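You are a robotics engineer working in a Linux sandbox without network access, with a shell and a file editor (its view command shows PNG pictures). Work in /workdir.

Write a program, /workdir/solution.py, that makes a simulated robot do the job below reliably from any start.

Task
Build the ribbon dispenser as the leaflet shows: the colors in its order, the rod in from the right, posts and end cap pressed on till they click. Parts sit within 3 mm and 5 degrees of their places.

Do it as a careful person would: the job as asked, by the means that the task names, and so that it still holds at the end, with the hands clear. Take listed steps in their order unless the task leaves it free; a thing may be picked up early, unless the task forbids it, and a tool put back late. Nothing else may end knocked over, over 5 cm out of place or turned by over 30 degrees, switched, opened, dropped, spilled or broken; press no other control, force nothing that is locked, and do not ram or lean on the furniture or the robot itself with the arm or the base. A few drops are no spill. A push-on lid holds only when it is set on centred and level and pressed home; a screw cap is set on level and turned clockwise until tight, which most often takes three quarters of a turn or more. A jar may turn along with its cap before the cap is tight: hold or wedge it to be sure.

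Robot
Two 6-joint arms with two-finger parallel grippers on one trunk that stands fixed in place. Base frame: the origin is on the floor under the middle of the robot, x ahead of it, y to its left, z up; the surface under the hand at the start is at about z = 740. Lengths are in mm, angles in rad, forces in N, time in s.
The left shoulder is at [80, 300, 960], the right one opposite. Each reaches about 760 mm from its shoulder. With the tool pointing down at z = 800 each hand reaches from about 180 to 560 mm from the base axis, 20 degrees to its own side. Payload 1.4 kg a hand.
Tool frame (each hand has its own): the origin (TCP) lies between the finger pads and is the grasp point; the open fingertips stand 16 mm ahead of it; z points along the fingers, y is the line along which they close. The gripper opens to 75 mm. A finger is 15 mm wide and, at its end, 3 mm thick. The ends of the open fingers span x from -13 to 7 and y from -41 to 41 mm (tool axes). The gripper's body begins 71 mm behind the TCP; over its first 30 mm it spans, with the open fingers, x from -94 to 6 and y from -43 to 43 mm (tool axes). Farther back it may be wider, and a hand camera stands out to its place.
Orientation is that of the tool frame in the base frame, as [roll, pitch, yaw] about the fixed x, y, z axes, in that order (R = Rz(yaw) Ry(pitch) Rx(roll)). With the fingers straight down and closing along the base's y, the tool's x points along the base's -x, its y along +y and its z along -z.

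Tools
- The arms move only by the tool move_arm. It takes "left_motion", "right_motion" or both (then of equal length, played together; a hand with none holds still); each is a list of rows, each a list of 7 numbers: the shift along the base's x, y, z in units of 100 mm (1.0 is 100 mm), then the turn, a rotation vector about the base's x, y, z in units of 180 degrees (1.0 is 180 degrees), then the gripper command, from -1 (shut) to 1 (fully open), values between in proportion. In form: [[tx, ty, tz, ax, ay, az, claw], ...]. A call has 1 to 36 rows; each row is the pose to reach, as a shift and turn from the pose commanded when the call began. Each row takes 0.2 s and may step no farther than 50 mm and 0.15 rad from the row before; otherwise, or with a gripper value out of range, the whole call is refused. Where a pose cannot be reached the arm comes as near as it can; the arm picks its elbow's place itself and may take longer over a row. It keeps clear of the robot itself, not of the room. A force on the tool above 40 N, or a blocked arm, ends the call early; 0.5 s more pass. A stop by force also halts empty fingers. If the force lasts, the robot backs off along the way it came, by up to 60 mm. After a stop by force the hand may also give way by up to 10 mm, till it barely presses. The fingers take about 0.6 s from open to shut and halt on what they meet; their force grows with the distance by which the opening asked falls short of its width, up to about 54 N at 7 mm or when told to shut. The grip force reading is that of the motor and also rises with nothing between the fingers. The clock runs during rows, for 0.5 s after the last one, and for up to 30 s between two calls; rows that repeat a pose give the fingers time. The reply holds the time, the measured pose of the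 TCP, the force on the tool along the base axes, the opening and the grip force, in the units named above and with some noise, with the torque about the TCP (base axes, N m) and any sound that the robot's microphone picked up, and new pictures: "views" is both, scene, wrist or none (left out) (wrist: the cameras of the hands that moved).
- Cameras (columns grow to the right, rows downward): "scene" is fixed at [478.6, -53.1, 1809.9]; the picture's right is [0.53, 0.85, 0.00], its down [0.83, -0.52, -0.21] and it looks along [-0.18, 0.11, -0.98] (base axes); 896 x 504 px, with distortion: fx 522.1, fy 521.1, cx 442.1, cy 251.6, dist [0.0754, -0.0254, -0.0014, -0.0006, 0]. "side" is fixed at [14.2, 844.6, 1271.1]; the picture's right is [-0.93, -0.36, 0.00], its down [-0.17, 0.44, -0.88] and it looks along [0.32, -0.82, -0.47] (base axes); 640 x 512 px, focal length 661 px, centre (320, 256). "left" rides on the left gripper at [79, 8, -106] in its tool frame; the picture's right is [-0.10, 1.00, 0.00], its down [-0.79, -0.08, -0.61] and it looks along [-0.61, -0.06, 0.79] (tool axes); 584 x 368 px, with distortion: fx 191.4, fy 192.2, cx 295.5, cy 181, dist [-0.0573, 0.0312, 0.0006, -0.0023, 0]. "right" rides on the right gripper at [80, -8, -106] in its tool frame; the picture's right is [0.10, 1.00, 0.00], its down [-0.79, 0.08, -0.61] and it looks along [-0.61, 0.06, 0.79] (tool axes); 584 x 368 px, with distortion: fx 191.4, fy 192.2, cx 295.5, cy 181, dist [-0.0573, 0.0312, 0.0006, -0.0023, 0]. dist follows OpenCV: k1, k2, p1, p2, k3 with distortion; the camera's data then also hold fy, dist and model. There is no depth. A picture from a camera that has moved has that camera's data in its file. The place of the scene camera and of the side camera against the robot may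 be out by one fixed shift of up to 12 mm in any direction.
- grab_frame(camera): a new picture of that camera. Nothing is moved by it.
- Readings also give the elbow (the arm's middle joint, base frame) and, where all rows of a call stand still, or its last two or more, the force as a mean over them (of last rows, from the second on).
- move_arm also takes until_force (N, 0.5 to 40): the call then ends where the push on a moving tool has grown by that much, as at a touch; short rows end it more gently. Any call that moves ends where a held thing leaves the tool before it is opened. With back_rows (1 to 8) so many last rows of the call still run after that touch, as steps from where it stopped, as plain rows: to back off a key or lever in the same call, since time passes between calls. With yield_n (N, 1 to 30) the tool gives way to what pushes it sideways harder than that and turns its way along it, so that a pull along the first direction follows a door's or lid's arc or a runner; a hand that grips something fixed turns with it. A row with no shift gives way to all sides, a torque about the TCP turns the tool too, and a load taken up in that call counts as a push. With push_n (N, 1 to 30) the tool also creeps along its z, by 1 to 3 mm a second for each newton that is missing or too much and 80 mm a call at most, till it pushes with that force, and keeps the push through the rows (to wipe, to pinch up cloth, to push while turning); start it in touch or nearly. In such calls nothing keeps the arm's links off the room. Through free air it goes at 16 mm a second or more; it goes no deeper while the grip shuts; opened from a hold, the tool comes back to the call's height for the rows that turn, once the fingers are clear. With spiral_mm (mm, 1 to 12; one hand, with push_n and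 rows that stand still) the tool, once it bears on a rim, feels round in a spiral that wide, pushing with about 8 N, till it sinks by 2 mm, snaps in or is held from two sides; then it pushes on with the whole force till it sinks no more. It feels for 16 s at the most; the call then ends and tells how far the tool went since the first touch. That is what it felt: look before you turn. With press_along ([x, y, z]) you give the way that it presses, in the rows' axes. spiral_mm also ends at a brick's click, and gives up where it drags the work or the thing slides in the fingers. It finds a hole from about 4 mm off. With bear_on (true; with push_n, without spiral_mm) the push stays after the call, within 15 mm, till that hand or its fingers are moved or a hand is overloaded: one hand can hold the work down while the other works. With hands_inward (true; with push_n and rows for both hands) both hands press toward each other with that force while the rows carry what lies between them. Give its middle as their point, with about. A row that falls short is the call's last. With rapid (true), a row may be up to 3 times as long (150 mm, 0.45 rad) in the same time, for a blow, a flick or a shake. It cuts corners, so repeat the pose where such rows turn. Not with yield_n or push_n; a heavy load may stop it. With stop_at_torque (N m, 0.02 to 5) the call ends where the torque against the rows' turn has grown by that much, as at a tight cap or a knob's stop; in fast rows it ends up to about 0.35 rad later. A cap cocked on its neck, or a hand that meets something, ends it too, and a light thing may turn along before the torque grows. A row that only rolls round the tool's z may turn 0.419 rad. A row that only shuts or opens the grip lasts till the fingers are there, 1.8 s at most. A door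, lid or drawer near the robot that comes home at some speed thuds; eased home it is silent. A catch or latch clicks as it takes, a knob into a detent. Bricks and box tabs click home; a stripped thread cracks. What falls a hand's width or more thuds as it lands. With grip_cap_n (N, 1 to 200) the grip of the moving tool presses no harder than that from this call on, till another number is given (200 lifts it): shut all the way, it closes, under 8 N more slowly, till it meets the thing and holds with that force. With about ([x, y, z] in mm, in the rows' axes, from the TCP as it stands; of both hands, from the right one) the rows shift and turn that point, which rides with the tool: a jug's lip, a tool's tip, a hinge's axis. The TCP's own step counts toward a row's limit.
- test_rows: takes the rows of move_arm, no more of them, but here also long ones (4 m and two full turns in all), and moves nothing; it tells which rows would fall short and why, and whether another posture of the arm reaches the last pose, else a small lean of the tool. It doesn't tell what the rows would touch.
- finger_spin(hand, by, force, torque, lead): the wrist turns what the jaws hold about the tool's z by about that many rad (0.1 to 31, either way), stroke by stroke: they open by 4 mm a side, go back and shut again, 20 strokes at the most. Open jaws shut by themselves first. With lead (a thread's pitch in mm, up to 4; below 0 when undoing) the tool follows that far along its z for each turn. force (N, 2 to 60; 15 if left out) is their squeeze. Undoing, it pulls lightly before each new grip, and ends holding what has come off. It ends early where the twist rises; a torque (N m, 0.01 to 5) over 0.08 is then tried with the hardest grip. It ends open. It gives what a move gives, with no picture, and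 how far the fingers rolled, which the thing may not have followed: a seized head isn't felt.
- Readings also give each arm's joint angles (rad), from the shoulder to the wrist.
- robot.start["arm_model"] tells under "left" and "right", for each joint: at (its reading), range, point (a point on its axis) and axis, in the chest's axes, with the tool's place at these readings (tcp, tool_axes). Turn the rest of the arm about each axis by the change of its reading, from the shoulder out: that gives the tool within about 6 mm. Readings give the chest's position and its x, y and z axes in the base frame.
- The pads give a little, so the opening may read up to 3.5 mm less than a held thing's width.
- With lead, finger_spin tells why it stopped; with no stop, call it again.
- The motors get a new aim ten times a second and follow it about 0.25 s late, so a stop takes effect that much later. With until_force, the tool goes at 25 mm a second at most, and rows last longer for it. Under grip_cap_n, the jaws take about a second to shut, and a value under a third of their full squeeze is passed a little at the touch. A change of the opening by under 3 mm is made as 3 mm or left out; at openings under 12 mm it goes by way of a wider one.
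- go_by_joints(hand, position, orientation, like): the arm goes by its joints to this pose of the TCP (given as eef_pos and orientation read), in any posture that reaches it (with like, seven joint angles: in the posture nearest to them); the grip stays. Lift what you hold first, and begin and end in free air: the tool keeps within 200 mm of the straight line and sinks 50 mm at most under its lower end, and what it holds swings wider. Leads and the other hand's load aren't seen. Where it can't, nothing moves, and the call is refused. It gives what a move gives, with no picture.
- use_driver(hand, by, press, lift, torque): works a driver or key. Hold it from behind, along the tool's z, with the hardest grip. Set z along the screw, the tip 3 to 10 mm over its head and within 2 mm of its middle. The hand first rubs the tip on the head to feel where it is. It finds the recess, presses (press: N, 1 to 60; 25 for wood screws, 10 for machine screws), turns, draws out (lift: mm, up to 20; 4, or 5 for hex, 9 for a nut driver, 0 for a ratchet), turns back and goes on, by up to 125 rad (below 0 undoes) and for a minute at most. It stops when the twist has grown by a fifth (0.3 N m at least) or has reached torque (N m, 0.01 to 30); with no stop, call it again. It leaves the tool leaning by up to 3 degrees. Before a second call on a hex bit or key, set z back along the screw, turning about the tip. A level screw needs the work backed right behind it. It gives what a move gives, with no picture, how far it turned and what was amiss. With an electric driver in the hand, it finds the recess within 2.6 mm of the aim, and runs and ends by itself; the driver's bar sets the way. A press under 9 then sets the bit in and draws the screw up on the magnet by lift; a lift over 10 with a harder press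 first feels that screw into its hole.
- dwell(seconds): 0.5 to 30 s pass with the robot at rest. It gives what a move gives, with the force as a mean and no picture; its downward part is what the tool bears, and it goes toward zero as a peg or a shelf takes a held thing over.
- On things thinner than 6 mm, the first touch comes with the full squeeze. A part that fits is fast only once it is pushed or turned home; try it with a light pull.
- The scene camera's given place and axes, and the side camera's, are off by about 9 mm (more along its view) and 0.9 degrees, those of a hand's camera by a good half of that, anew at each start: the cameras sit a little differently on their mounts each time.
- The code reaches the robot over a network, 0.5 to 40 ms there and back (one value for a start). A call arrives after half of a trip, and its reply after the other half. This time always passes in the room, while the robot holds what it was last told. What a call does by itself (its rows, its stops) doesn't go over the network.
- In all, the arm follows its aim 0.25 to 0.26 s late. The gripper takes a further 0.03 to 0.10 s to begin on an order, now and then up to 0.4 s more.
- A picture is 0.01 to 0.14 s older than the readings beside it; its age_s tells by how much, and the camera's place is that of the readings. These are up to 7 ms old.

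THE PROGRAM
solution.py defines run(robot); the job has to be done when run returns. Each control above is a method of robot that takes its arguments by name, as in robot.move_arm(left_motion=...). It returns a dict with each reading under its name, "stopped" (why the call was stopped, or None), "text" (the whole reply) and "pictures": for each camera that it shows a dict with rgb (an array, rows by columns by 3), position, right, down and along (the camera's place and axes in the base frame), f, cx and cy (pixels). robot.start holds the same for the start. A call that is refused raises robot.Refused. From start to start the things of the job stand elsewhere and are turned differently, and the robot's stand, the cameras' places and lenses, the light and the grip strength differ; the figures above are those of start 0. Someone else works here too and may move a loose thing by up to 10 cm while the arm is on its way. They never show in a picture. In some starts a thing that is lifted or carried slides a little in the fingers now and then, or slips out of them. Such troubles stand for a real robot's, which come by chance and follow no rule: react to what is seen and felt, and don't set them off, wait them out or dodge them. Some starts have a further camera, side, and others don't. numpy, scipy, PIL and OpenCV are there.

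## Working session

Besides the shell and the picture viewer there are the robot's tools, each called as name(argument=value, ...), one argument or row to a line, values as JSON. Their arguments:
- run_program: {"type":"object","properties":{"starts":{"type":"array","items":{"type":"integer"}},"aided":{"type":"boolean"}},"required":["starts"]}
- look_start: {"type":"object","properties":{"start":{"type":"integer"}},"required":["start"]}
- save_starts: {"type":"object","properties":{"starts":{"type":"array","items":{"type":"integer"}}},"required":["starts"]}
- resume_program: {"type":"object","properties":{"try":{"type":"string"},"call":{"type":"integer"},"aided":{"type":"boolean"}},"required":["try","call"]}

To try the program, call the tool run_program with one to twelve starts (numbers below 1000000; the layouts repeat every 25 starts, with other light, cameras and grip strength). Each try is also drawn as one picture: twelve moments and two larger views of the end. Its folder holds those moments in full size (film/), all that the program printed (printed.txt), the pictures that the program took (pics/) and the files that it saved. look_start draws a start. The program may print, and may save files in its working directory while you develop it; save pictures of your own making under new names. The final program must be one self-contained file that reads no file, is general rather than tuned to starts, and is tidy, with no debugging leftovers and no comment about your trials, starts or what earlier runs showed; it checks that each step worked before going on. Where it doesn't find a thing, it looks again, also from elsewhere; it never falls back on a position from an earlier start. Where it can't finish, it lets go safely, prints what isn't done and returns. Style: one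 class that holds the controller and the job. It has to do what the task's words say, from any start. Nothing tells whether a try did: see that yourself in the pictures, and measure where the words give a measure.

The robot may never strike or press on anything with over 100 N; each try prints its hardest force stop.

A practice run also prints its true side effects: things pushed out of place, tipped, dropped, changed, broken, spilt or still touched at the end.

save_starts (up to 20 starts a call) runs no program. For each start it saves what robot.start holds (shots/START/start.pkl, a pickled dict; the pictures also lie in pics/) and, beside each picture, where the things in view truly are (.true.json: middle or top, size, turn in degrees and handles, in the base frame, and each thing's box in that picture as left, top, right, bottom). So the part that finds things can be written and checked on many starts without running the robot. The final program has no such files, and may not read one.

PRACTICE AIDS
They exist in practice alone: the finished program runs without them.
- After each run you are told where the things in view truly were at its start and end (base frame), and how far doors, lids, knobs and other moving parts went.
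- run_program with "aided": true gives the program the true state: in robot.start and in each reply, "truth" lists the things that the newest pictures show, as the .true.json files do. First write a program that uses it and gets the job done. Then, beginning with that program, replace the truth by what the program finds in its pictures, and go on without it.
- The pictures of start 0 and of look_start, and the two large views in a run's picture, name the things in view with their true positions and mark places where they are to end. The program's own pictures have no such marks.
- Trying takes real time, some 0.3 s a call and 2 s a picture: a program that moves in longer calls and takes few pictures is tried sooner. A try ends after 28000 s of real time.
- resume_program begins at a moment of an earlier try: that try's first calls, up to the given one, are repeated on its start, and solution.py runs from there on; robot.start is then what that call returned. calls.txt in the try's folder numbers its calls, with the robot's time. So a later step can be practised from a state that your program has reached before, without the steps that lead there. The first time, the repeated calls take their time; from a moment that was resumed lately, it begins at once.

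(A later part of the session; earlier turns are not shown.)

```bash
cd /workdir; cat src/e_control.py | sed -n 1,450p
```

```text
# ---------------------------------------------------------------- the controller and the job

class Halt(Exception):
    """Something did not go as planned."""


class Builder:
    """Moves the arms, keeps track of the parts and builds the dispenser."""

    # By how many mm the fingers open wider than a part to take it from the other hand, to pick it up and to let it go.
    PASS_SPARE, PICK_SPARE, FREE_SPARE = 22, 16, 9
    # The share of the bar's edges that may fail to show against the base.
    WOOD_ON_WOOD = 0.14

    def __init__(self, robot):
        self.robot, self.belief, self.random = robot, Belief(), np.random.default_rng(0)
        self.left, self.right = self.arms = Arm("left", 1), Arm("right", -1)
        for arm in self.arms:
            self.belief.add(arm, arm.spread)
        self.hands = [body for arm in self.arms for body in [arm] + arm.fingers]
        self.read(robot.start)
        self.cameras = {name: Body(name) for name in ("scene", "side") if name in robot.start["pictures"]}
        for name, camera in self.cameras.items():
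            self.belief.put(camera, Picture(robot.start["pictures"][name]).pose)
            self.belief.loosen(camera, sigma((9, 9, 13), 0.7))
        for arm in self.arms:
            mount = inv(chain(arm.side, arm.q)[0]) @ Picture(robot.start["pictures"][arm.name]).pose
            self.belief.put(arm.camera, arm.pose @ mount, arm)
            self.belief.forget(arm)
        self.trunk, self.leaflet = Body("trunk", trunk_shape()), Body("leaflet", leaflet_shape())
        self.leaflet.lost, self.order, self.edge, self.wall = True, None, None, -540.0
        self.base = base()
        self.spool_board, self.rod_board = Part("spool board", spool_board_shape()), Part("rod board", rod_board_shape())
        self.dividers, self.spools = [divider() for _ in RACK_X], {colour: spool(colour) for colour in RIBBONS}
        self.rod, self.cap, self.bar, self.posts = rod(), cap(), bar(), [post(), post()]
        self.parts = [self.base, self.spool_board, self.rod_board, self.bar, self.rod, *self.dividers, *self.spools.values(),
                      self.cap, *self.posts]
        for part in self.parts:
            self.belief.put(part, flat((400, 0, TABLE), 0))
        self.seats, self.shunned, self.credible, self.confused = [], [], 65.0, False

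    # ------------------------------------------------------------ moving

    def other(self, arm):
        return self.left if arm is self.right else self.right

    def call(self, control, **arguments):
        try:
            self.read(getattr(self.robot, control)(**arguments))
        except self.robot.Refused as refusal:
            self.reply = self.reply | {"stopped": f"{control} was refused: {refusal}"}

    def read(self, reply):
        """Take in a reply: the arms' readings, and the click of a part that is being put into its seat."""
        self.reply = reply
        click = any(line.startswith("heard") and ("snap" in line or "click" in line) for line in reply.get("text", "").splitlines())
        for arm in self.arms:
            turn = Rotation.from_euler("xyz", reply[arm.name + "_orientation"]).as_matrix()
            self.belief.moved(arm, joints(arm.side, frame(reply[arm.name + "_eef_pos"], turn)))
            arm.set_width(reply[arm.name + "_grip_width"])
            if click and arm.seat:
                arm.seat.clicked = True

    def play(self, aims):
        """Command lists of joint angles, one list for each moving arm."""
        paths = {arm: [arm.command] + list(path) for arm, path in aims.items()}
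        rows = {arm: [] for arm in aims}
        for k in range(len(next(iter(aims.values())))):
            moves = [gap(chain(arm.side, path[k])[0], chain(arm.side, path[k + 1])[0]) for arm, path in paths.items()]
            cuts = int(max(1, *(np.ceil(max(np.linalg.norm(d[:3]) / 42, np.linalg.norm(d[3:]) / 0.13)) for d in moves)))
            for arm, path in paths.items():
                rows[arm] += list(np.linspace(path[k], path[k + 1], cuts + 1)[1:])
        for first in range(0, len(rows[arm]), 36):
            motions = {}
            for arm in aims:
                begin, motion = chain(arm.side, arm.command)[0], []
                for arm.command in rows[arm][first:first + 36]:
                    M = chain(arm.side, arm.command)[0]
                    turn = rotvec(M[:3, :3] @ begin[:3, :3].T)
                    motion.append(np.r_[(M - begin)[:3, 3] / 100, turn / np.pi, arm.opening / 37.5 - 1].tolist())
                motions[arm.name + "_motion"] = motion
            self.call("move_arm", views="none", **motions)
            if self.reply["stopped"] or "out of reach" in self.reply["text"]:
                for arm in aims:
                    arm.command, arm.astray = arm.q, True
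                raise Halt(self.reply["stopped"] or "a pose was out of reach")
            if any(map(self.emptied, self.arms)):
                raise Halt("a part has slipped out of the fingers")

    def emptied(self, arm):
        return arm.held and arm.width < 0.6 * arm.grasp

    def lead(self, arm, path):
        """Commands that take the readings along a path of joint angles, against the joints' friction and the arm's load."""
        last, aims = arm.q, []
        for arm.aim in path:
            arm.heading = np.clip(arm.heading + (arm.aim - last) / 0.002, -1, 1)
            aims.append(arm.aim + arm.droop + arm.friction * arm.heading + arm.yielding(arm.aim, arm.load))
            last = arm.aim
        return aims

    def follow(self, arm, path, free=True):
        """Go along a path of joint angles. In free air, learn from how far each joint rests behind its aim."""
        self.play({arm: self.lead(arm, path + path[-1:])})
        if free:
            behind = np.clip(path[-1] - arm.q, -0.015, 0.015)
            arm.droop += 0.25 * behind
            arm.friction = np.clip(arm.friction + 0.1 * behind * arm.heading, 0.001, 0.02)

    def line(self, arm, M, pace, begin=None):
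        """The joint angles along the tool's straight way to frame M, `pace` mm apart."""
        begin = arm.pose if begin is None else begin
        shift, turn = M[:3, 3] - begin[:3, 3], rotvec(M[:3, :3] @ begin[:3, :3].T)
        count = int(max(1, np.ceil(np.linalg.norm(shift) / pace), np.ceil(np.linalg.norm(turn) / 0.1)))
        return [arm.readings_for(frame(begin[:3, 3] + t * shift, rot(t * turn) @ begin[:3, :3])) for t in np.arange(1, count + 1) / count]

    def glide(self, arm, M, pace=12.0, free=True):
        self.follow(arm, self.line(arm, M, pace), free)

    def home_in(self, arm, M, within, lowest=-np.inf):
        """Correct a small miss of frame M until it is `within` bounds along the room's axes, and not lower than `lowest`."""
        for tries in range(4):
            miss = arm.place - M[:3, 3]
            if np.all(np.abs(miss) < within) and miss[2] > lowest:
                return True
            if tries == 3 or np.linalg.norm(miss) > 5:
                return False
            self.glide(arm, shifted(M, -0.3 * tries * miss), 4, False)

    def relax(self, *arms):
        """Stop pressing on whatever the hands touch."""
        for arm in arms:
            arm.aim, arm.heading, arm.load = arm.q, np.zeros(6), np.zeros(6)
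        self.play({arm: np.linspace(arm.command, arm.q + arm.droop, 4)[1:] for arm in arms})

    def push(self, forces):
        """Let hands, each where it was last sent, push with the given forces."""
        aims = {}
        for arm, force in forces.items():
            change = arm.yielding(arm.aim, np.r_[force, 0, 0, 0] - arm.load)
            arm.load, aims[arm] = np.r_[force, 0, 0, 0], [arm.command + t * change for t in (0.25, 0.5, 0.75, 1, 1)]
        self.play(aims)

    def jump(self, arm, q):
        """Go to joint angles by the robot's own way, after which the command is known exactly."""
        M = chain(arm.side, q)[0]
        turn = Rotation.from_matrix(M[:3, :3]).as_euler("xyz")
        self.call("go_by_joints", hand=arm.name, position=M[:3, 3].tolist(), orientation=turn.tolist())
        if self.reply["stopped"]:
            arm.command, arm.astray = arm.q, True
            raise Halt(self.reply["stopped"])
        arm.command, arm.astray = q, False

    def grip(self, arm, opening):
        arm.opening = float(np.clip(opening, 0, 75))
        self.play({arm: [arm.command] * 2})

    def ground(self, *without):
        """The ground that the hands keep clear of; a fallen part that is not yet located may be anywhere near its last place."""
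        doubts = [Body("doubt", [box((-110, 110), (-110, 110), (0, 75), "unknown")], flat((*part.place[:2], TABLE), 0))
                  for part in self.parts if part.stray and not part.sure and part not in without]
        return Ground([body for body in self.things() if body not in without and body.parent not in self.arms] + doubts, self.wall, self.shunned)

    def headroom(self, arm, frames, ground):
        """How far the hand and what it holds are above a safe height, at each of some tool frames."""
        points = hand_points(round(min(arm.width, arm.opening)), round(max(arm.width, arm.opening)))[0]
        if arm.held:
            points = np.r_[points, apply(arm.held.local, arm.held.points)]
        return ground.clearance(np.array(frames), points, np.zeros(len(points), bool), WIDE)

    def above(self, arm, M, ground):
        return shifted(M, EZ * max(0, -self.headroom(arm, [M], ground)[0]))

    def distance(self, arm, path, others=None):
        """The least distance between an arm along a path and the other arm, as it stands or along `others`."""
        other = self.other(arm)
        own = np.concatenate([arm.balls(q) for q in path])
        rest = np.concatenate([other.balls(q) for q in others or [other.q]])
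        return np.min(np.linalg.norm(own[:, None, :3] - rest[:, :3], axis=2) - own[:, 3:] - rest[:, 3])

    def route(self, arm, M, ground):
        """The joint angles on the way up, across and down to a safe height over frame M."""
        hover = self.above(arm, M, ground)
        ends = [self.above(arm, arm.pose, ground), hover]
        for _ in range(12):
            a, b = (arm.readings_for(end) for end in ends)
            lack = -self.headroom(arm, [arm.tool(q) for q in np.linspace(a, b, 2 + int(np.abs(b - a).max() / 0.06))], ground).min()
            if lack < 3:
                break
            level = min(end[2, 3] for end in ends) + lack
            ends = [shifted(end, EZ * max(0, level - end[2, 3])) for end in ends]
        steps = int(np.ceil(max(np.abs(b - a).max() / 0.12, np.abs(b - a)[:3].max() / 0.075)))
        return self.line(arm, ends[0], 25) + list(np.linspace(a, b, steps + 1)[1:]) + self.line(arm, hover, 20, ends[1])

    def travel(self, arm, M, opening=None):
        """Go to a safe height over frame M. The other arm makes way if it has to."""
        if opening is not None:
            self.rise(arm)
            arm.opening = float(min(opening, 75))
        path = self.route(arm, M, self.ground())
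        if self.distance(arm, path + [arm.readings_for(M)]) < 30 and not self.other(arm).held:
            self.park(self.other(arm))
        self.follow(arm, path)

    def rise(self, arm):
        M = self.above(arm, arm.pose, self.ground())
        if M[2, 3] > arm.place[2] + 5:
            self.glide(arm, M, 9, False)

    def parking(self, arm):
        swing, radius = (55 * DEG, 250) if arm is self.left else (-30 * DEG, 205)
        return frame(arm.shoulder[:3, 3] + rot(EZ * swing) @ (radius, 0, 10), hand_axes(swing))

    def park(self, arm):
        M = self.parking(arm)
        if np.linalg.norm(arm.place - M[:3, 3]) > 30:
            ground = self.ground()
            back = shifted(self.above(arm, arm.pose, ground), (0, 30 * arm.side, 40))
            path = self.line(arm, self.above(arm, arm.pose, ground), 25) + [arm.readings_for(back)]
            self.follow(arm, path + list(np.linspace(path[-1], arm.readings_for(M), 8)[1:]))

    # ------------------------------------------------------------ looking

    def things(self):
        return [body for body in [self.trunk, self.leaflet] + self.parts if not any(link.lost for link in body.line())]

    def on_bench(self, points, margin=0):
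        """Which points are over the bench, with a margin to the boards' near corner."""
        return (points[..., 0] > self.edge + margin) & (np.abs(points[..., 1] - self.wall - BENCH_HALF) < BENCH_HALF - 100 - margin)

    def scene(self, picture, *also):
        """All that is known to be in the room of a picture; `also` counts as known, with what rides on it."""
        things = self.things()
        things += [part for part in self.parts if part not in things and (part in also or part.parent in also and not part.lost)]
        return things + picture.hands

    def shoot(self, camera):
        picture = Picture(self.robot.grab_frame(camera=camera.name)["pictures"][camera.name], camera, self.hands)
        arm = camera.parent
        if arm and arm.views < 6 and not arm.held:
            arm.views += 1
            self.belief.see(picture, arm.fingers, self.scene(picture))
        return picture

    def merit(self, picture, part, share, count):
        """How much of a picture speaks for a part where it is believed to be, given the share of its edges that was found."""
        return count * (2 * share - 1) + colour_gain(picture, part, [body for body in self.scene(picture) if body is not part])

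    def suppose(self, pictures, part, M, ground):
        """Try a guess at a part's frame against some pictures, and give its merit. With only one, the part has to lie on the ground."""
        group = [part] + [body for body in self.parts if body.parent is part and not body.lost]

        def fit(M, shift, turn, pictures, limit):
            self.belief.put(part, M)
            self.belief.loosen(part, part.play(shift, turn))
            return [self.belief.see(picture, group, self.scene(picture, part), limit=limit if picture is pictures[0] else 5 * limit)
                    for picture in pictures]

        spread = ((6, 6, 0.1), (0.03, 0.03, 4)) if part.level else ((4, 4, 2), 10 if part.stray else (3, 3, 12))
        if fit(M, *spread, pictures[:1], 8.0 if part.level else 4.5)[0][0] < 0.5:
            return 0.0
        if part.level:
            fits = fit(flat((*part.place[:2], TABLE), yaw_of(part.pose)), (40, 40, 0.1), (0.03, 0.03, 5), pictures, 4.5)
        elif len(pictures) == 1:
            fits = fit(ground.landing(part, unit(part.place - pictures[0].camera.place)), (15, 15, 0.5), (1.5, 1.5, 8), pictures, 4.5)
        else:
            fit(part.pose, 12, 12, pictures, 6.0)
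            fits = fit(part.pose, 2, 3, pictures, 4.5)
        perched = part.lost and not part.stray and apply(part.pose, part.points)[:, 2].min() > TABLE + 2 * BOARD_TOP
        afloat = part.stray and not (self.on_bench(part.place, -60) and ground.bears(part))
        if perched or afloat or max(share for share, _ in fits) < 0.55:
            return 0.0
        return sum(self.merit(picture, part, *found) for picture, found in zip(pictures, fits))

    def find(self, pictures, part, beat=4.0, within=np.inf):
        """Search pictures for a part, `within` so many mm of where it was, with more than a given merit. Gives whether it was found."""
        taken = part.refuted + [body.place for body in self.things() if body.name == part.name and body is not part]
        was, ground, before, best, pose = part.pose, self.ground(part, self.leaflet), self.belief.copy(), None, None

        def trials():
            for k, picture in enumerate(pictures):
                frames = guesses(picture, part, [body for body in self.scene(picture) if part not in body.line()])
                frames = [M for M in frames if np.linalg.norm((M - was)[:2, 3]) < within][:80 if part.stray else 40]
                yield from ((k, M) for M in [was][:len(pictures) - 1] + frames)
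            if best and part.stray:
                yield from itertools.product(range(len(pictures)), [pose @ turn for turn in part.mimics])

        for k, M in trials():
            merit = self.suppose(pictures[k:] + pictures[:k], part, M, ground)
            if merit > beat and all(np.linalg.norm(part.place - place) > 12 for place in taken):
                beat, best, pose, camera = merit, self.belief.copy(), part.pose, pictures[k].camera
                seen = inv(camera.pose) @ pose
            self.belief.restore(before)
        if best:
            if not part.level or part.lost or not self.belief.fuse(part, camera, seen):
                self.confused |= part.sure and part in (self.spool_board, self.rod_board)
                self.belief.restore(best)
            part.lost, part.sure = False, len(pictures) > 1 or not part.stray and np.linalg.norm(part.place - camera.place) < 370
        return best is not None

    def check(self, picture, part):
        """Whether a picture bears out where a part is. One that fails is unsure, and lost if it fails again.

        Gloss can hide edges from one side, so a part is trusted once it was borne out from elsewhere, or found to sit in its seat.
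        """
        scene = self.scene(picture)
        if part.parent in self.arms:
            if part is not self.rod or picture.camera.parent is not part.parent:
                for size in (1, 3):
                    slack = part.play((4, 0.3 / size, 4), (0.5 / size, 8, 0.5 / size), part.parent.pose) * size
                    if self.belief.confirm(picture, part, scene, slack, 0.7)[0] >= 0.5:
                        break
            return True
        share, count = self.belief.confirm(picture, part, scene, self.slack(part))
        if part is self.bar and part.parent is self.base:
            share += self.WOOD_ON_WOOD
        if part.sure and (share >= 0.42 or count < 3 * FEW_EDGES) or self.seated(part):
            return True
        if part.sure and not part.level:
            part.sure, part.doubted = np.linalg.norm(part.place - part.doubted) < 3, part.place
            return part.sure
        merit = self.merit(picture, part, share, count)
        fits = share >= 0.5 and (merit > 0 or part.parent is self.base)
        part.stray |= not fits and not part.level
        if self.find([picture], part, (1.12 if part.level else 1.3) * max(merit, 0) + 4, 30 if fits and not part.level else np.inf):
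            return part.sure
        part.lost = not fits and count > 3 * FEW_EDGES and not part.sure
        part.sure = fits or part.sure and share >= 0.25
        return part.sure

    def seated(self, part):
        return any(part is seat.part for seat in self.seats)

    def study(self, picture, focus=()):
        """Fit everything to a picture, what shows largest first, and check the parts in `focus`. Gives those of them that fail."""
        missed = []
        for part in sorted(self.parts, key=lambda part: (not part.level, not part.sure, -picture.extent(part))):
            known = part in self.things() and all(link.sure for link in part.line() if link in self.parts)
            if part in focus and not part.lost:
                missed += [] if self.check(picture, part) else [part]
            elif known and not (part is self.rod and part.parent in self.arms):
                scene = self.scene(picture)
                share, count = self.belief.see(picture, [part], scene, 0.65)
                if part.level and share < 0.3 and count > 60 and self.belief.confirm(picture, part, scene, self.slack(part))[0] < 0.5:
                    self.find([picture], part, 20)
        self.confused |= any(arm.oddness() > self.credible for arm in self.arms)
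        return missed

    def slack(self, part):
        return part.play((7, 7, 0.05), (0.01, 0.01, 3)) if part.level else part.play((5, 5, 2), (4, 4, 8))

    def look(self, arm, *focus):
        """Study a new picture of a hand's camera; the parts in `focus` have to be where they are believed to be."""
        for part in self.study(self.shoot(arm.camera), focus):
            raise Halt(f"the {part.name} is not where it was")

    def vantage(self, arm, points, far, subject=None, shun=(), partner=None):
        """The cost and the frame of the best place from which a hand's camera sees some points on a subject, so `far` away.

        It would rather not look along the directions in `shun`, and keeps clear of the other arm on its path `partner`.
        """
        target, other, ground = np.mean(points, 0), self.other(arm), self.ground()
        *turns, slant, aside = self.random.uniform((-180, -50, -20, 8, -35), (180, 0, 20, 36, 35), (4000, 5)).T * DEG
        distance, frames = self.random.uniform(*far, len(slant)), np.tile(np.eye(4), (len(slant), 1, 1))
        frames[:, :3, :3] = Rotation.from_euler("ZYX", np.transpose(turns)).as_matrix() @ TOOL_DOWN
        sight = (frames[:, :3, :3] @ unit(np.c_[-np.tan(slant), np.tan(aside), np.ones_like(slant)])[..., None])[..., 0]
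        frames[:, :3, 3] = target - frames[:, :3, :3] @ arm.camera.local[:3, 3] - distance[:, None] * sight
        cost = ground.costs(arm, frames, 75, 75, steep=0.2) + np.abs(joints(arm.side, frames) - arm.q).max(1) / 2
        cost += distance / 120 + 2 * aside ** 2 + 4 * (slant - 0.4) ** 2 + sum(3 * (sight @ way) ** 2 for way in shun)
        good = np.flatnonzero(np.isfinite(cost))
        good = good[ground.clearance(frames[good], *hand_points(75, 75), WIDE) > 0]
        scene = [body for body in self.things() + self.hands if subject not in body.line()]
        best, here, looks, apart = (np.inf, None), (arm.local, arm.width), 0, min(30, self.distance(arm, [arm.q]) - 5)
        for k in good[np.argsort(cost[good])][:400]:
            if cost[k] >= best[0] or looks > 60:
                break
            if partner and self.distance(arm, [arm.readings_for(frames[k])], partner) < 30:
                continue
            if other.held and self.distance(arm, self.route(arm, frames[k], ground)) < apart:
                continue
            arm.local, looks = frames[k], looks + 1
            arm.set_width(75)
            sights, seen = points - arm.camera.place, apply(inv(arm.camera.pose), points)
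            outside = np.any(np.abs(seen[:, :2]) > seen[:, 2:] * HAND_FIELD, 1)
            hidden = np.mean(outside | (cast(scene, arm.camera.place, unit(sights))[0] < np.linalg.norm(sights, axis=1) - 8))
            best = min(best, (cost[k] + 5 * hidden, frames[k]), key=lambda option: option[0])
            arm.local = here[0]
            arm.set_width(here[1])
        return best

    def view(self, point, arms=None, far=(170, 260), subject=None, shun=(EX / 2, EY / 2), size=12):
        """Take the camera of a free hand to where it sees all within `size` of a point well. Gives a picture from there, or None."""
        points = point + grid((-size, 0, size), (-size, 0, size), [6])
        options = [(*self.vantage(arm, points, far, subject, shun), arm) for arm in arms or self.arms if not arm.held]
        _, M, arm = min(options, key=lambda option: option[0], default=(0, None, None))
        if M is not None:
            self.travel(arm, M, 75)
            return self.shoot(arm.camera)

    def pictures(self, near=None):
        """Pictures from one place after another, for as long as something is being searched."""
        spots = [None] + [np.array([x, y, TABLE]) for x in (400, 580) for y in (0, 300, -250)] + [None]
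        for spot in spots if near is None else [near] + spots:
            if spot is None:
                for arm in self.arms:
                    self.park(arm)
                for camera in self.cameras.values():
                    picture = self.shoot(camera)
                    self.study(picture)
                    yield picture
            elif picture := self.view(spot, far=(280, 350), shun=(EX, EY), size=120):
                self.study(picture)
                yield picture

    def pinpoint(self, part):
        """Look at a part that may lie anyhow from three sides, and fit it to all of the pictures."""
        pictures, sights = [], []
        for _ in range(3):
            if picture := self.view(part.place, subject=part, shun=sights):
                self.study(picture)
                pictures.append(picture.freeze())
                sights.append(unit(part.place - picture.camera.place))
        part.lost = not self.find(pictures, part, 12 if part in self.dividers else 40, 90)
        part.refuted += [part.place] * part.lost
        self.belief.loosen(part, part.play(1, 0.5))

    def locate(self, part):
        """Make sure of where a part is, searching for it if it is lost."""
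        search, part.refuted = self.pictures(np.r_[part.place[:2], TABLE + 10]), []
        for _ in range(10):
            if part.lost and not any(self.find([picture], part) for picture in search):
                break
            if part.stray and not part.sure:
                self.pinpoint(part)
            elif not part.sure and (picture := self.view(part.place, subject=part)):
                self.study(picture, [part])
            if part.sure or self.seated(part):
                return
        raise Halt(f"the {part.name} is nowhere to be seen")

    def stock(self, board, parts, places):
        """Expect parts at their places on a board."""
        for part, place in zip(parts, places):
            self.belief.put(part, board.pose @ frame(place), board)
            self.belief.loosen(part, part.play(0.5, 0.4))
            part.lost, part.sure = False, True

    def survey(self):
```

```bash
cd /workdir; cat src/e_control.py | sed -n 450,890p
```

```text
    def survey(self):
        """Find the boards, the base and the leaflet, and read the colours."""
        self.stock(self.spool_board, self.dividers, [(x, RACK_Y, BOARD_TOP + DIVIDER_HALF[2]) for x in RACK_X])
        self.stock(self.rod_board, (self.rod, self.bar, self.cap), (ROD_REST, BAR_REST, CAP_REST))
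        drawn = np.array([[on_sheet(u + du, v + dv) for u, v in bay for du, dv in grid((-3, 0, 3), (-5, 0, 5))] for bay in SHEET_SPOOLS])
        nested = np.array([grid((x - 6, x, x + 6), (NEST_Y - 8, NEST_Y, NEST_Y + 8), [NEST_Z + 20]) for x in NEST_X])
        nests = None
        for picture in self.pictures():
            if not self.order:
                M, match = find_leaflet(picture)
                if match > 0.55:
                    self.belief.put(self.leaflet, M, None if picture.camera.parent else picture.camera)
                    self.leaflet.lost = False
                    self.order = ribbon_order(picture, self.scene(picture), apply(M, drawn))
            for part in self.parts[2::-1]:
                if part.lost:
                    self.find([picture], part)
            if not self.spool_board.lost and not nests:
                nests = ribbon_order(picture, self.scene(picture), apply(self.spool_board.pose, nested))
                self.stock(self.spool_board, [self.spools[colour] for colour in nests or ()], [(x, NEST_Y, NEST_Z) for x in NEST_X])
            if self.order and not any(part.lost for part in self.parts[:3]):
                break
        else:
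            raise Halt("the leaflet, the base and the two boards were not all found")
        for part in self.parts:
            if part.lost:
                self.find([picture], part)
        self.calibrate()

    def calibrate(self):
        """Let each hand's camera see a board and the base. Where the cameras have come to disagree, what they told is forgotten first."""
        if self.confused:
            self.credible, self.confused = 1.3 * self.credible, False
            for arm in self.arms:
                self.belief.forget(arm)
            for part in self.parts:
                if part.parent is None:
                    self.belief.loosen(part, 1.5 * self.slack(part))
                    part.sure = False
        for arm, part in ((self.right, self.rod_board), (self.right, self.base), (self.left, self.spool_board), (self.left, self.base)):
            if picture := self.view(part.place + 20 * EZ, [arm], (260, 325), part, (1.5 * EX, 1.5 * EY), 100):
                self.study(picture, [part])
        self.edge = min(apply(board.pose, board.points)[:, 0].min() for board in self.parts[1:3])
        self.wall = (self.spool_board.place + self.rod_board.place)[1] / 2 - BENCH_HALF

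    # ------------------------------------------------------------ handling

    def reach(self, arm, part, hold, width, spare):
        """Bring the open fingers round a part; `hold` is the tool's frame in the part's. Gives the frame aimed at."""
        planned, ground = part.pose, self.ground(part)
        while spare > self.FREE_SPARE and ground.clearance((planned @ hold)[None], *hand_points(width, min(width + spare, 75)), TIGHT)[0] <= 0:
            spare -= 1
        self.shunned.append(planned @ hold)
        self.travel(arm, planned @ hold, width + spare)
        for _ in range(3):
            expected = inv(arm.pose) @ part.pose
            self.look(arm, part)
            moved = gap(planned, part.nearest(part.pose, planned))
            if np.linalg.norm(moved[:3]) > 15 or np.linalg.norm(moved[3:]) > 0.2:
                raise Halt(f"the {part.name} lies otherwise than was thought")
            M = part.nearest(part.pose, planned) @ hold
            hover = shifted(M, EZ * (arm.place[2] - M[2, 3]))
            if np.linalg.norm(gap(expected, inv(arm.pose) @ part.pose)[:3]) < 5:
                break
            self.glide(arm, hover)
        lowest = min(self.ground(part).clearance(M[None], *hand_points(width, min(width + spare, 75)), TIGHT)[0] + 0.3, 2)
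        for _ in range(3):
            near = shifted(M, 8 * EZ)
            self.follow(arm, self.line(arm, hover, 12) + self.line(arm, near, 12, hover) + self.line(arm, M, 4, near), False)
            if self.home_in(arm, M, (2.5, 2.5, 1.6), -max(lowest, 0.3)):
                return M
            hover = shifted(M, 14 * EZ)
        self.rise(arm)
        part.sure = self.seated(part)
        raise Halt(f"the hand does not get to the {part.name}")

    def clasp(self, arm, part, M, hold, width):
        """Close a hand that was sent to frame M on a part. Gives whether the fingers have the part's width between them."""
        self.grip(arm, 0)
        if held := width - 4.5 < arm.width < width + 2.5:
            off = gap(arm.pose, M) * (1, 0, 1, 0, 1, 0)
            self.belief.put(part, arm.pose @ nudge(off) @ inv(hold), arm)
            self.belief.loosen(part, part.play((1, 0.3, 1), (0.5, 1.5, 0.5), arm.pose))
            arm.held, arm.grasp, arm.mishaps = part, arm.width, 0
            self.shunned.pop()
        return held

    def take(self, arm, part, hold, width, spare=PICK_SPARE):
        """Take a part from where it rests."""
        M, opening = self.reach(arm, part, hold, width, spare), arm.opening
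        if not self.clasp(arm, part, M, hold, width):
            self.let_go(arm, opening - arm.width)
            part.sure, part.stray = False, not part.level and part.parent is not self.base
            raise Halt(f"the fingers did not close on the {part.name}")

    def meeting(self, giver, part, hold, width, seat):
        """Where a hand that has a part in the grip `hold` can pass it to the other hand, in a grip that suits its seat.

        Gives the cost, the part's frame there, the other hand's frame in the part's, and the width that it holds.
        The seat trades places with the free one of its kind that is nearest to that hand.
        """
        taker, ground, best = self.other(giver), self.ground(part), (np.inf, None, None, None)
        twin = min((twin for twin in self.seats if twin.parts is seat.parts and not twin.part), key=lambda twin: taker.side * twin.local[0, 3])
        seat.local, twin.local = twin.local, seat.local
        fit = ground.holds(taker, part, self.course(seat), self.FREE_SPARE, self.thrust(seat))[0] + part.demerits
        fingers, options = hand_points(width, min(width + self.PICK_SPARE, 75)), []
        taken = cKDTree(apply(hold, fingers[0]))
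        for j in np.flatnonzero(np.isfinite(fit) & (taker.name in seat.arms)):
            points = hand_points(part.widths[j], min(part.widths[j] + self.PASS_SPARE, 75))[0]
            for grip in part.turns[::1 if part.axis is None else 3] @ part.grips[j]:
                if (apart := taken.query(apply(grip, points), distance_upper_bound=20)[0].min()) > 9:
                    options.append((fit[j] + max(20 - apart, 0) / 5, grip, part.widths[j]))
        for first, grip, grasp in sorted(options, key=lambda option: option[0])[:16]:
            near = np.tile(np.eye(4), (600, 1, 1))
            near[:, :3, :3] = Rotation.from_euler("ZYX", self.random.normal((0, 0, 0), (75, 25, 18), (600, 3)) * DEG).as_matrix() @ TOOL_DOWN
            near[:, :3, 3] = self.random.uniform((250, -130, 860), (450, 130, 980), (600, 3))
            given = near @ inv(grip) @ hold
            room, wrist = np.minimum(giver.room(given), giver.room(given @ STAND_OFF)), (given @ STAND_OFF @ frame(-TOOL_FROM_WRIST))[:, :3, 3]
            free = (room > 0.1) & (wrist[:, 0] > 240) & (ground.clearance(given, *fingers, WIDE) > 10)
            cost = first + sum(ground.costs(taker, frames, 75, 75, steep=0.5) for frames in (near, near @ STAND_OFF)) / 2
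            cost += np.where(free, 0.2 / room + given[:, 2, 2] + 1, np.inf)
            for k in np.argsort(cost)[:6]:
                if cost[k] < best[0]:
                    q, way_in = giver.readings_for(given[k]), self.route(taker, near[k] @ STAND_OFF, ground)
                    if self.distance(taker, way_in, [q]) > 12:
                        best = (cost[k], near[k] @ inv(grip), grip, grasp)
        return best

    def hand_over(self, giver, seat):
        """Pass the held part to the other hand, in a grip that suits its seat. Gives whether there was a way to."""
        part, taker = giver.held, self.other(giver)
        self.park(taker)
        self.look(giver, part)
        _, M, hold, width = self.meeting(giver, part, inv(part.local), round(giver.width), seat)
        if M is None:
            return False
        self.shunned.append(M @ hold)
        self.travel(giver, M @ inv(part.local))
        self.belief.loosen(giver, sigma(2, 1))
        self.look(giver, part)
        self.travel(taker, part.pose @ hold @ STAND_OFF, width + self.PASS_SPARE)
        for back in (25, 0):
            picture = self.shoot(taker.camera)
            self.belief.see(picture, giver.fingers, self.scene(picture))
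            self.study(picture, [part])
            M = part.pose @ hold
            self.glide(taker, M @ frame((0, 0, -back)), 6, back > 0)
        opening = taker.opening
        if self.home_in(taker, M, 2.5) and self.clasp(taker, part, M, hold, width):
            giver.held, part.stray, opening = None, True, giver.width + self.PICK_SPARE
        empty = taker if giver.held else giver
        self.grip(empty, opening)
        self.glide(empty, empty.pose @ STAND_OFF, 5, False)
        self.look(empty, part)
        self.park(empty)
        self.confused = False
        if giver.held:
            raise Halt(f"the other hand did not get hold of the {part.name}")
        return True

    def settle(self, part, seat):
        """Expect a part in its seat."""
        self.belief.put(part, part.nearest(self.base.pose @ seat.local, part.pose), self.base)
        self.belief.loosen(part, part.play(*seat.rattle, self.base.pose @ seat.local))

    def let_go(self, arm, spare, pose=None, seat=None):
        """Open the fingers by `spare` and rise from the part, which is left at about `pose`, or in a seat."""
        part, opening, arm.held, arm.seat = arm.held, arm.width + spare, None, None
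        if part:
            part.stray = False
        if seat and seat.drop:
            self.grip(arm, arm.width + 3.5)
        if seat:
            self.settle(part, seat)
        elif part:
            self.belief.put(part, part.pose if pose is None else pose)
            self.belief.loosen(part, part.play((3, 3, 0.05), (0.01, 0.01, 2)) if part is self.base else part.play((3, 3, 0.3), (1, 1, 5)))
        self.grip(arm, opening)
        if arm.load.any():
            self.relax(arm)
        self.rise(arm)

    def carry(self, arm, planned, goal):
        """The tool's frame that puts the held part at `goal`, as near to the frame `planned` as the part's symmetry allows."""
        part = arm.held
        return part.nearest(goal, planned @ part.local) @ inv(part.local)

    def set_down(self, arm, M, rest, topples=False):
        """Leave the held part in the frame `rest`, with the tool at about M. There it stays, unless it `topples`."""
        part = arm.held
        self.travel(arm, M)
        self.look(arm, part)
        floor = apply(rest, part.points)[:, 2].min()
        M = shifted(M, EZ * (floor - apply(M @ part.local, part.points)[:, 2].min()))
        near = shifted(M, 4 * EZ)
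        self.follow(arm, self.line(arm, near, 10) + self.line(arm, shifted(M, -1.5 * EZ), 2, near), False)
        lying = part.nearest(rest, part.pose)
        self.let_go(arm, self.PICK_SPARE, frame(np.r_[part.place[:2], lying[2, 3]], lying[:3, :3]))
        part.sure, part.stray = False, topples
        if not topples:
            self.look(arm, part)

    def put_aside(self, arm):
        """Leave the held part in an open place: in one of its stances or, if need be, at a slant from which it topples into one."""
        part = arm.held
        self.rise(arm)
        slants = [frame(R=TOOL_DOWN) @ turned(EX, side) @ turned(EY, lean) @ part.local for side in (-25, 25) for lean in (-30, 0, 30)]
        slants = [part.grounded(frame(R=M[:3, :3])) for M in slants]
        for stances, room, reach in ((part.steady, 0, 520), (slants, 60, 490), (slants, 40, 520), (slants, 0, 560)):
            rests = self.rests(part, stances, room, reach)
            cost, k, M = self.delivery(arm, shifted(rests, 3 * EZ)[:, None], self.PICK_SPARE)
            if np.isfinite(cost):
                return self.set_down(arm, M, rests[k], stances is slants)
        raise Halt(f"there is no room to put the {part.name} down")

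    def delivery(self, arm, courses, spare, push=None):
        """Of some courses of frames for the held part, the one that the hand follows best: its cost, its number and the tool's last frame."""
        if not len(courses):
            return np.inf, None, None
        part, ground, width = arm.held, self.ground(), round(arm.width)
        tools = np.array(courses)[:, :, None] @ part.turns @ inv(part.local)
        cost = ground.costs(arm, tools.reshape(-1, 4, 4), width, min(width + spare, 75), push).reshape(tools.shape[:3]).mean(1)
        k, turn = np.unravel_index(cost.argmin(), cost.shape)
        return cost.min(), k, tools[k, -1, turn]

    def rests(self, part, stances, room=0, reach=np.inf):
        """Some frames in which a part can be left, with `room` and in `reach` of a shoulder, clear of the base and the rod's way in."""
        ground = self.ground(part)
        spots = np.c_[self.random.triangular(0, 80, 360, 900) + self.edge, self.random.normal((part.place + self.base.place)[1] / 2, 180, 900)]
        spots = spots[(np.abs(spots[:, 1]) < 600) & (np.hypot(spots[:, 0] - 60, np.abs(spots[:, 1]) - 300) < reach)]
        frames = np.array([flat((*spot, 0), self.random.uniform(0, 2 * np.pi)) @ stance for spot in spots for stance in stances])
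        points = apply_all(frames, part.points)
        x, y = np.abs(apply(inv(self.base.pose), points)[..., :2] - (0, SLOT_Y)).transpose(2, 0, 1)
        free = self.on_bench(points) & ((y > 45) | self.seated(self.cap)) & ((x > BASE_HALF[0] + 25) | (y > BASE_HALF[1] + SLOT_Y + 20))
        return ground.rests(part, frames[free.all(1) & (ground.space(frames[:, :2, 3]) >= room) & (frames[:, 0, 3] >= self.edge + room)])[:160]

    def course(self, seat):
        """The frames that a part passes with the hand on it, from before its first gate to where it is let go."""
        return [self.base.pose @ seat.before(left) for left in ([seat.drop] if seat.way[2] else np.linspace(seat.gates[0] + 25, 0, 3))]

    def thrust(self, seat):
        """The direction in which a part is pressed into its seat, if it is."""
        return self.base.pose[:3, :3] @ seat.way if seat.clicks else None

    def plan(self, part, seat):
        """The next move that brings a part to its seat, by as few and as easy regrips as can be.

        Gives the hand, its frame in the part's, the width held, the tool's frame at the end, and where the part rests then, if it does.
        The tool's frame is None if the part is to be passed to the other hand. Gives None if no hand can take the part.
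        """
        ground, course = self.ground(part), self.course(seat)

        def table(poses, spare, push=None):
            return (np.array(column) for column in zip(*(ground.holds(arm, part, poses, spare, push) for arm in self.arms)))

        engaged = self.engaged(part, seat)
        take, take_turn = map(np.array, zip(*(table([shifted(part.pose, lift * EZ)], spare) for lift, spare in (
            (0, self.PICK_SPARE), (0, self.FREE_SPARE), (2 * part.stray, self.FREE_SPARE)))))
        take += np.array([0, 2, 5])[:, None, None]
        take, take_turn = take.min(0) + part.demerits + self.random.uniform(0, 0.1, take.shape[1:]), take.argmin(0).choose(take_turn)
        fit, fit_turn = table(course[-1:] if engaged else course, self.FREE_SPARE, self.thrust(seat))
        fit[[arm.name not in seat.arms for arm in self.arms]] = np.inf
        a, j = np.unravel_index(np.argmin(take + fit), take.shape)
        best, end, rest = (take + fit)[a, j], course[-1] @ part.turns[fit_turn[a, j]] @ part.grips[j], None
        rests = self.rests(part, part.steady) if best > 6.5 and not engaged else ()
        if len(rests):
            cost, turn = (np.array(column) for column in zip(*(table([pose], self.PICK_SPARE) for pose in rests)))
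            askew = cost[:, :, None] + part.askew
            detour = sum(np.linalg.norm(rests[:, :3, 3] - end[:3, 3], axis=1) for end in (part.pose, course[-1])) / 400
            leave = askew.min(3) + (np.where(np.abs(rests[:, 2, 2]) > 0.9, 2.3, 3.8) + detour)[:, None, None]
            again = cost + part.demerits
            onward = (again + fit).min((1, 2))
            hops = np.array([(row + leave).min((1, 2)) for row in again])
            for _ in range(2):
                onward = np.minimum(onward, (hops + onward).min(1))
            total = take + leave + onward[:, None, None]
            if total.min() < best:
                k, a, j = np.unravel_index(total.argmin(), total.shape)
                i = askew[k, a, j].argmin()
                best, end, rest = total.min(), rests[k] @ part.turns[turn[k, a, i]] @ part.grips[i], rests[k]
        if np.isinf(best):
            (a, j), end = np.unravel_index(take.argmin(), take.shape), None
        if np.isinf(best) or part.stray and rest is not None:
            for b, i in zip(*np.unravel_index(np.argsort(take, None)[:12], take.shape)):
                if take[b, i] + 5 < best:
                    hold = part.turns[take_turn[b, i]] @ part.grips[i]
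                    if (cost := take[b, i] + self.meeting(self.arms[b], part, hold, part.widths[i], seat)[0]) < best:
                        a, j, best, end, rest = b, i, cost, None, None
        if np.isfinite(take[a, j]):
            return self.arms[a], part.turns[take_turn[a, j]] @ part.grips[j], part.widths[j], end, rest

    def sweep(self, part, length=50):
        """Push a part toward a more open place with the shut fingertips."""
        ground, whole, hand, options = self.ground(part), self.ground(), hand_points(0, 0), []
        points = apply(part.pose, part.points) - part.place
        axes = np.array([frame(R=hand_axes(*angles)) @ frame((0, 0, -15)) for angles in grid(range(0, 360, 30), (0, 25, 45)) * DEG])
        for way in (rot(EZ * bearing * DEG) @ EX for bearing in range(0, 360, 15)):
            track = points[np.abs(points @ np.cross(EZ, way)) < 8]
            rim = track[track @ way < np.min(track @ way) + 8]
            tools = np.array([shifted(axes, part.place + (np.min(rim @ way) + t) * way) for t in spaced(-12, length, 8)])
            tools = shifted(tools, (0.3 - np.min([ground.clearance(frames, *hand, TIGHT) for frames in tools], 0))[:, None] * EZ)
            tips = apply_all(tools[0], hand[0])[..., 2].min(1) - part.place[2]
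            fit = (tips < rim[:, 2].max() - 2) & (whole.clearance(tools[0], *hand, TIGHT) > -1)
            poses = np.array([shifted(part.pose, t * way) for t in spaced(10, length, 10)])
            own, below = ground.under(poses, part.points, -1)
            ease = min(ground.holds(arm, part, poses[-1:], self.PICK_SPARE)[0].min() for arm in self.arms)
            first = np.clip(below - own, 0, 12).max(1).mean() + min(ease, 8) + np.linalg.norm(poses[-1, :3, 3] - self.base.place) / 30
            for arm in self.arms if self.on_bench(poses[-1, :3, 3]) and fit.any() else ():
                cost = first + sum(ground.costs(arm, tools[k, fit], 0, 0, steep=0.5) for k in (0, -1)) / 2
                options.append((cost.min() + self.random.uniform(), arm, *tools[:, fit][[0, -1], cost.argmin()], poses[-1]))
        cost, arm, begin, end, pose = min(options, key=lambda option: option[0], default=[np.inf] * 5)
        if np.isinf(cost):
            raise Halt(f"no hand can get at the {part.name}")
        self.shunned.append(begin)
        self.park(self.other(arm))
        self.travel(arm, begin, 0)
        planned = part.place
        self.look(arm, part)
        begin, end = (shifted(M, part.place - planned) for M in (begin, end))
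        self.glide(arm, begin, 5, False)
        self.home_in(arm, begin, (4, 4, 1.2))
        self.belief.put(part, pose)
        part.sure = False
        self.glide(arm, end, 4, False)
        self.glide(arm, shifted(end, 0.1 * (begin - end)[:3, 3]), 4, False)

    def prepare(self, part, seat):
        """Put a part where a hand can take it in a grip that suits its seat. Gives the plan for that last move."""
        for _ in range(6):
            self.locate(part)
            if move := self.plan(part, seat):
                arm, hold, width, end, rest = move
                if rest is None:
                    return arm, hold, width, end
                self.take(arm, part, hold, width)
                self.rise(arm)
                self.set_down(arm, end, rest)
            elif part.stray:
                self.sweep(part)
            else:
                part.sure, part.stray = False, True
        raise Halt(f"the {part.name} could not be laid ready")

    def watch(self, arm, seat, path):
        """Post the other hand where its camera sees the held part from the side, at the mouth of a seat, while `arm` goes along a path.

        Gives that hand, or None.
        """
        other, part = self.other(arm), arm.held
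        if other.held:
            return None
        ahead = (part.points @ part.pose[:3, :3].T) @ self.base.pose[:3, :3] @ seat.way
        points = apply(part.pose, part.points[ahead > max(ahead.max() - 60, 0.3 * ahead.max())])
        M = self.vantage(other, points, (140, 330), part, arm.pose[:3, ::2].T, path)[1]
        if M is not None:
            self.travel(other, M, 75)
            return other

    def offset(self, part, seat):
        """How far a part's leading end is from home along the seat's way, and how far off that line (base axes)."""
        home = self.base.pose @ seat.before(0)
        tip = seat.way * np.max(part.points @ seat.way)
        off = apply(inv(home), apply(part.pose @ inv(part.nearest(home, part.pose)) @ home, tip)) - tip
        return -off @ seat.way, off - seat.way * (off @ seat.way)

    def engaged(self, part, seat):
        """Whether a part is on its way into a seat, past the first gate."""
        left, aside = self.offset(part, seat)
        return -5 < left < seat.gates[0] - 3 and np.linalg.norm(aside) < 6 and self.misfit(part, seat)[1] < 12

    def misfit(self, part, seat):
        """How far a part is from a seat, in mm and degrees."""
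        off = gap(part.nearest(self.base.pose @ seat.local, part.pose), part.pose)
        return np.linalg.norm(off[:3]), np.linalg.norm(off[3:]) / DEG

    def insert(self, arm, seat, planned):
        """Lead the held part through the gates of its seat, trying again a little shifted and turned wherever it bears on a rim.

        If there is a doubt about how it is held, the other hand's camera watches it at the first gate.
        """
        part, arm.seat, eyes = arm.held, seat, [arm]
        doubtful, watched, hold = part is self.rod or part.stray, False, part.local

        def aim(*where):
            return self.carry(arm, planned, self.base.pose @ seat.before(*where))

        def look():
            self.belief.loosen(self.base, self.base.play((0.5, 0.5, 0), (0, 0, 0.2)))
            self.belief.loosen(part, part.play((1, 0.1, 1), (0.3, 1, 0.3), arm.pose))
            for eye in eyes:
                self.look(eye, self.base, part)
            slid = gap(hold, part.nearest(part.local, hold))
            if np.linalg.norm(slid[:3]) > 15 or np.linalg.norm(slid[3:]) > 8 * DEG:
                part.stray = True
                raise Halt(f"the {part.name} has slid in the fingers")

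        for gate in [gate for gate in seat.gates if gate < self.offset(part, seat)[0] + 3]:
            first, drift, halt = gate == seat.gates[0], np.zeros(3), gate + seat.halt
            for attempt in range(12):
                aside = rot(seat.way * attempt * 2.4) @ np.roll(seat.way, 1) * seat.search * np.sqrt(max(attempt - 2, 0))
                twist = 0.6 * (-1) ** attempt * np.sqrt(attempt) / np.abs(part.points).max()
                if first and doubtful and not watched:
                    self.glide(arm, aim(halt + 12), 8, False)
                    watcher = self.watch(arm, seat, [arm.readings_for(aim(left)) for left in (halt + 15, gate - 10)])
                    eyes, watched = [arm] + [watcher] * bool(watcher), True
                    look()
                    halt = gate + seat.halt
                if attempt or first:
                    self.glide(arm, aim(halt, aside), 5, not attempt and not watched)
                    if first and attempt in (0, 1, 2, 4, 8):
                        look()
                    for _ in range(2):
                        if np.linalg.norm(self.offset(part, seat)[1] - aside) > 1.2:
                            self.glide(arm, aim(halt - 1, aside), 4, False)
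                before, past = aim(halt - 2, aside - drift), aim(max(gate - seat.probe - attempt / 2, seat.drop), aside - drift, twist)
                self.follow(arm, self.line(arm, before, 8) + self.line(arm, past, 2.5, before), False)
                left, off = self.offset(part, seat)
                bearing = -self.base.pose[:3, :3] @ seat.way @ self.reply[arm.name + "_contact_force"]
                if seat.clicked or left < gate - seat.probe + (2.5 if bearing > 1.5 else 4.5):
                    break
                if left > gate + 10 and (watched or not first):
                    raise Halt(f"the {part.name} is caught on its way in")
                drift, halt = np.clip(drift + 0.5 * (off - aside), -3, 3), max(gate, left) + seat.halt
                doubtful |= attempt > 0 or left > gate + 3
            else:
                raise Halt(f"the {part.name} does not find its way in")
            if len(eyes) > 1:
                self.park(eyes.pop())
        self.glide(arm, aim(seat.drop or -1.5), 5, False)
        if seat.drop:
            self.home_in(arm, aim(seat.drop), (1.5, 0.8, 3))
        elif not seat.clicks and self.offset(part, seat)[0] > (2 + 0.025 * np.abs(part.points).max() if seat.way[2] else 7):
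            part.stray = True
            raise Halt(f"the {part.name} jams short of its seat")
```

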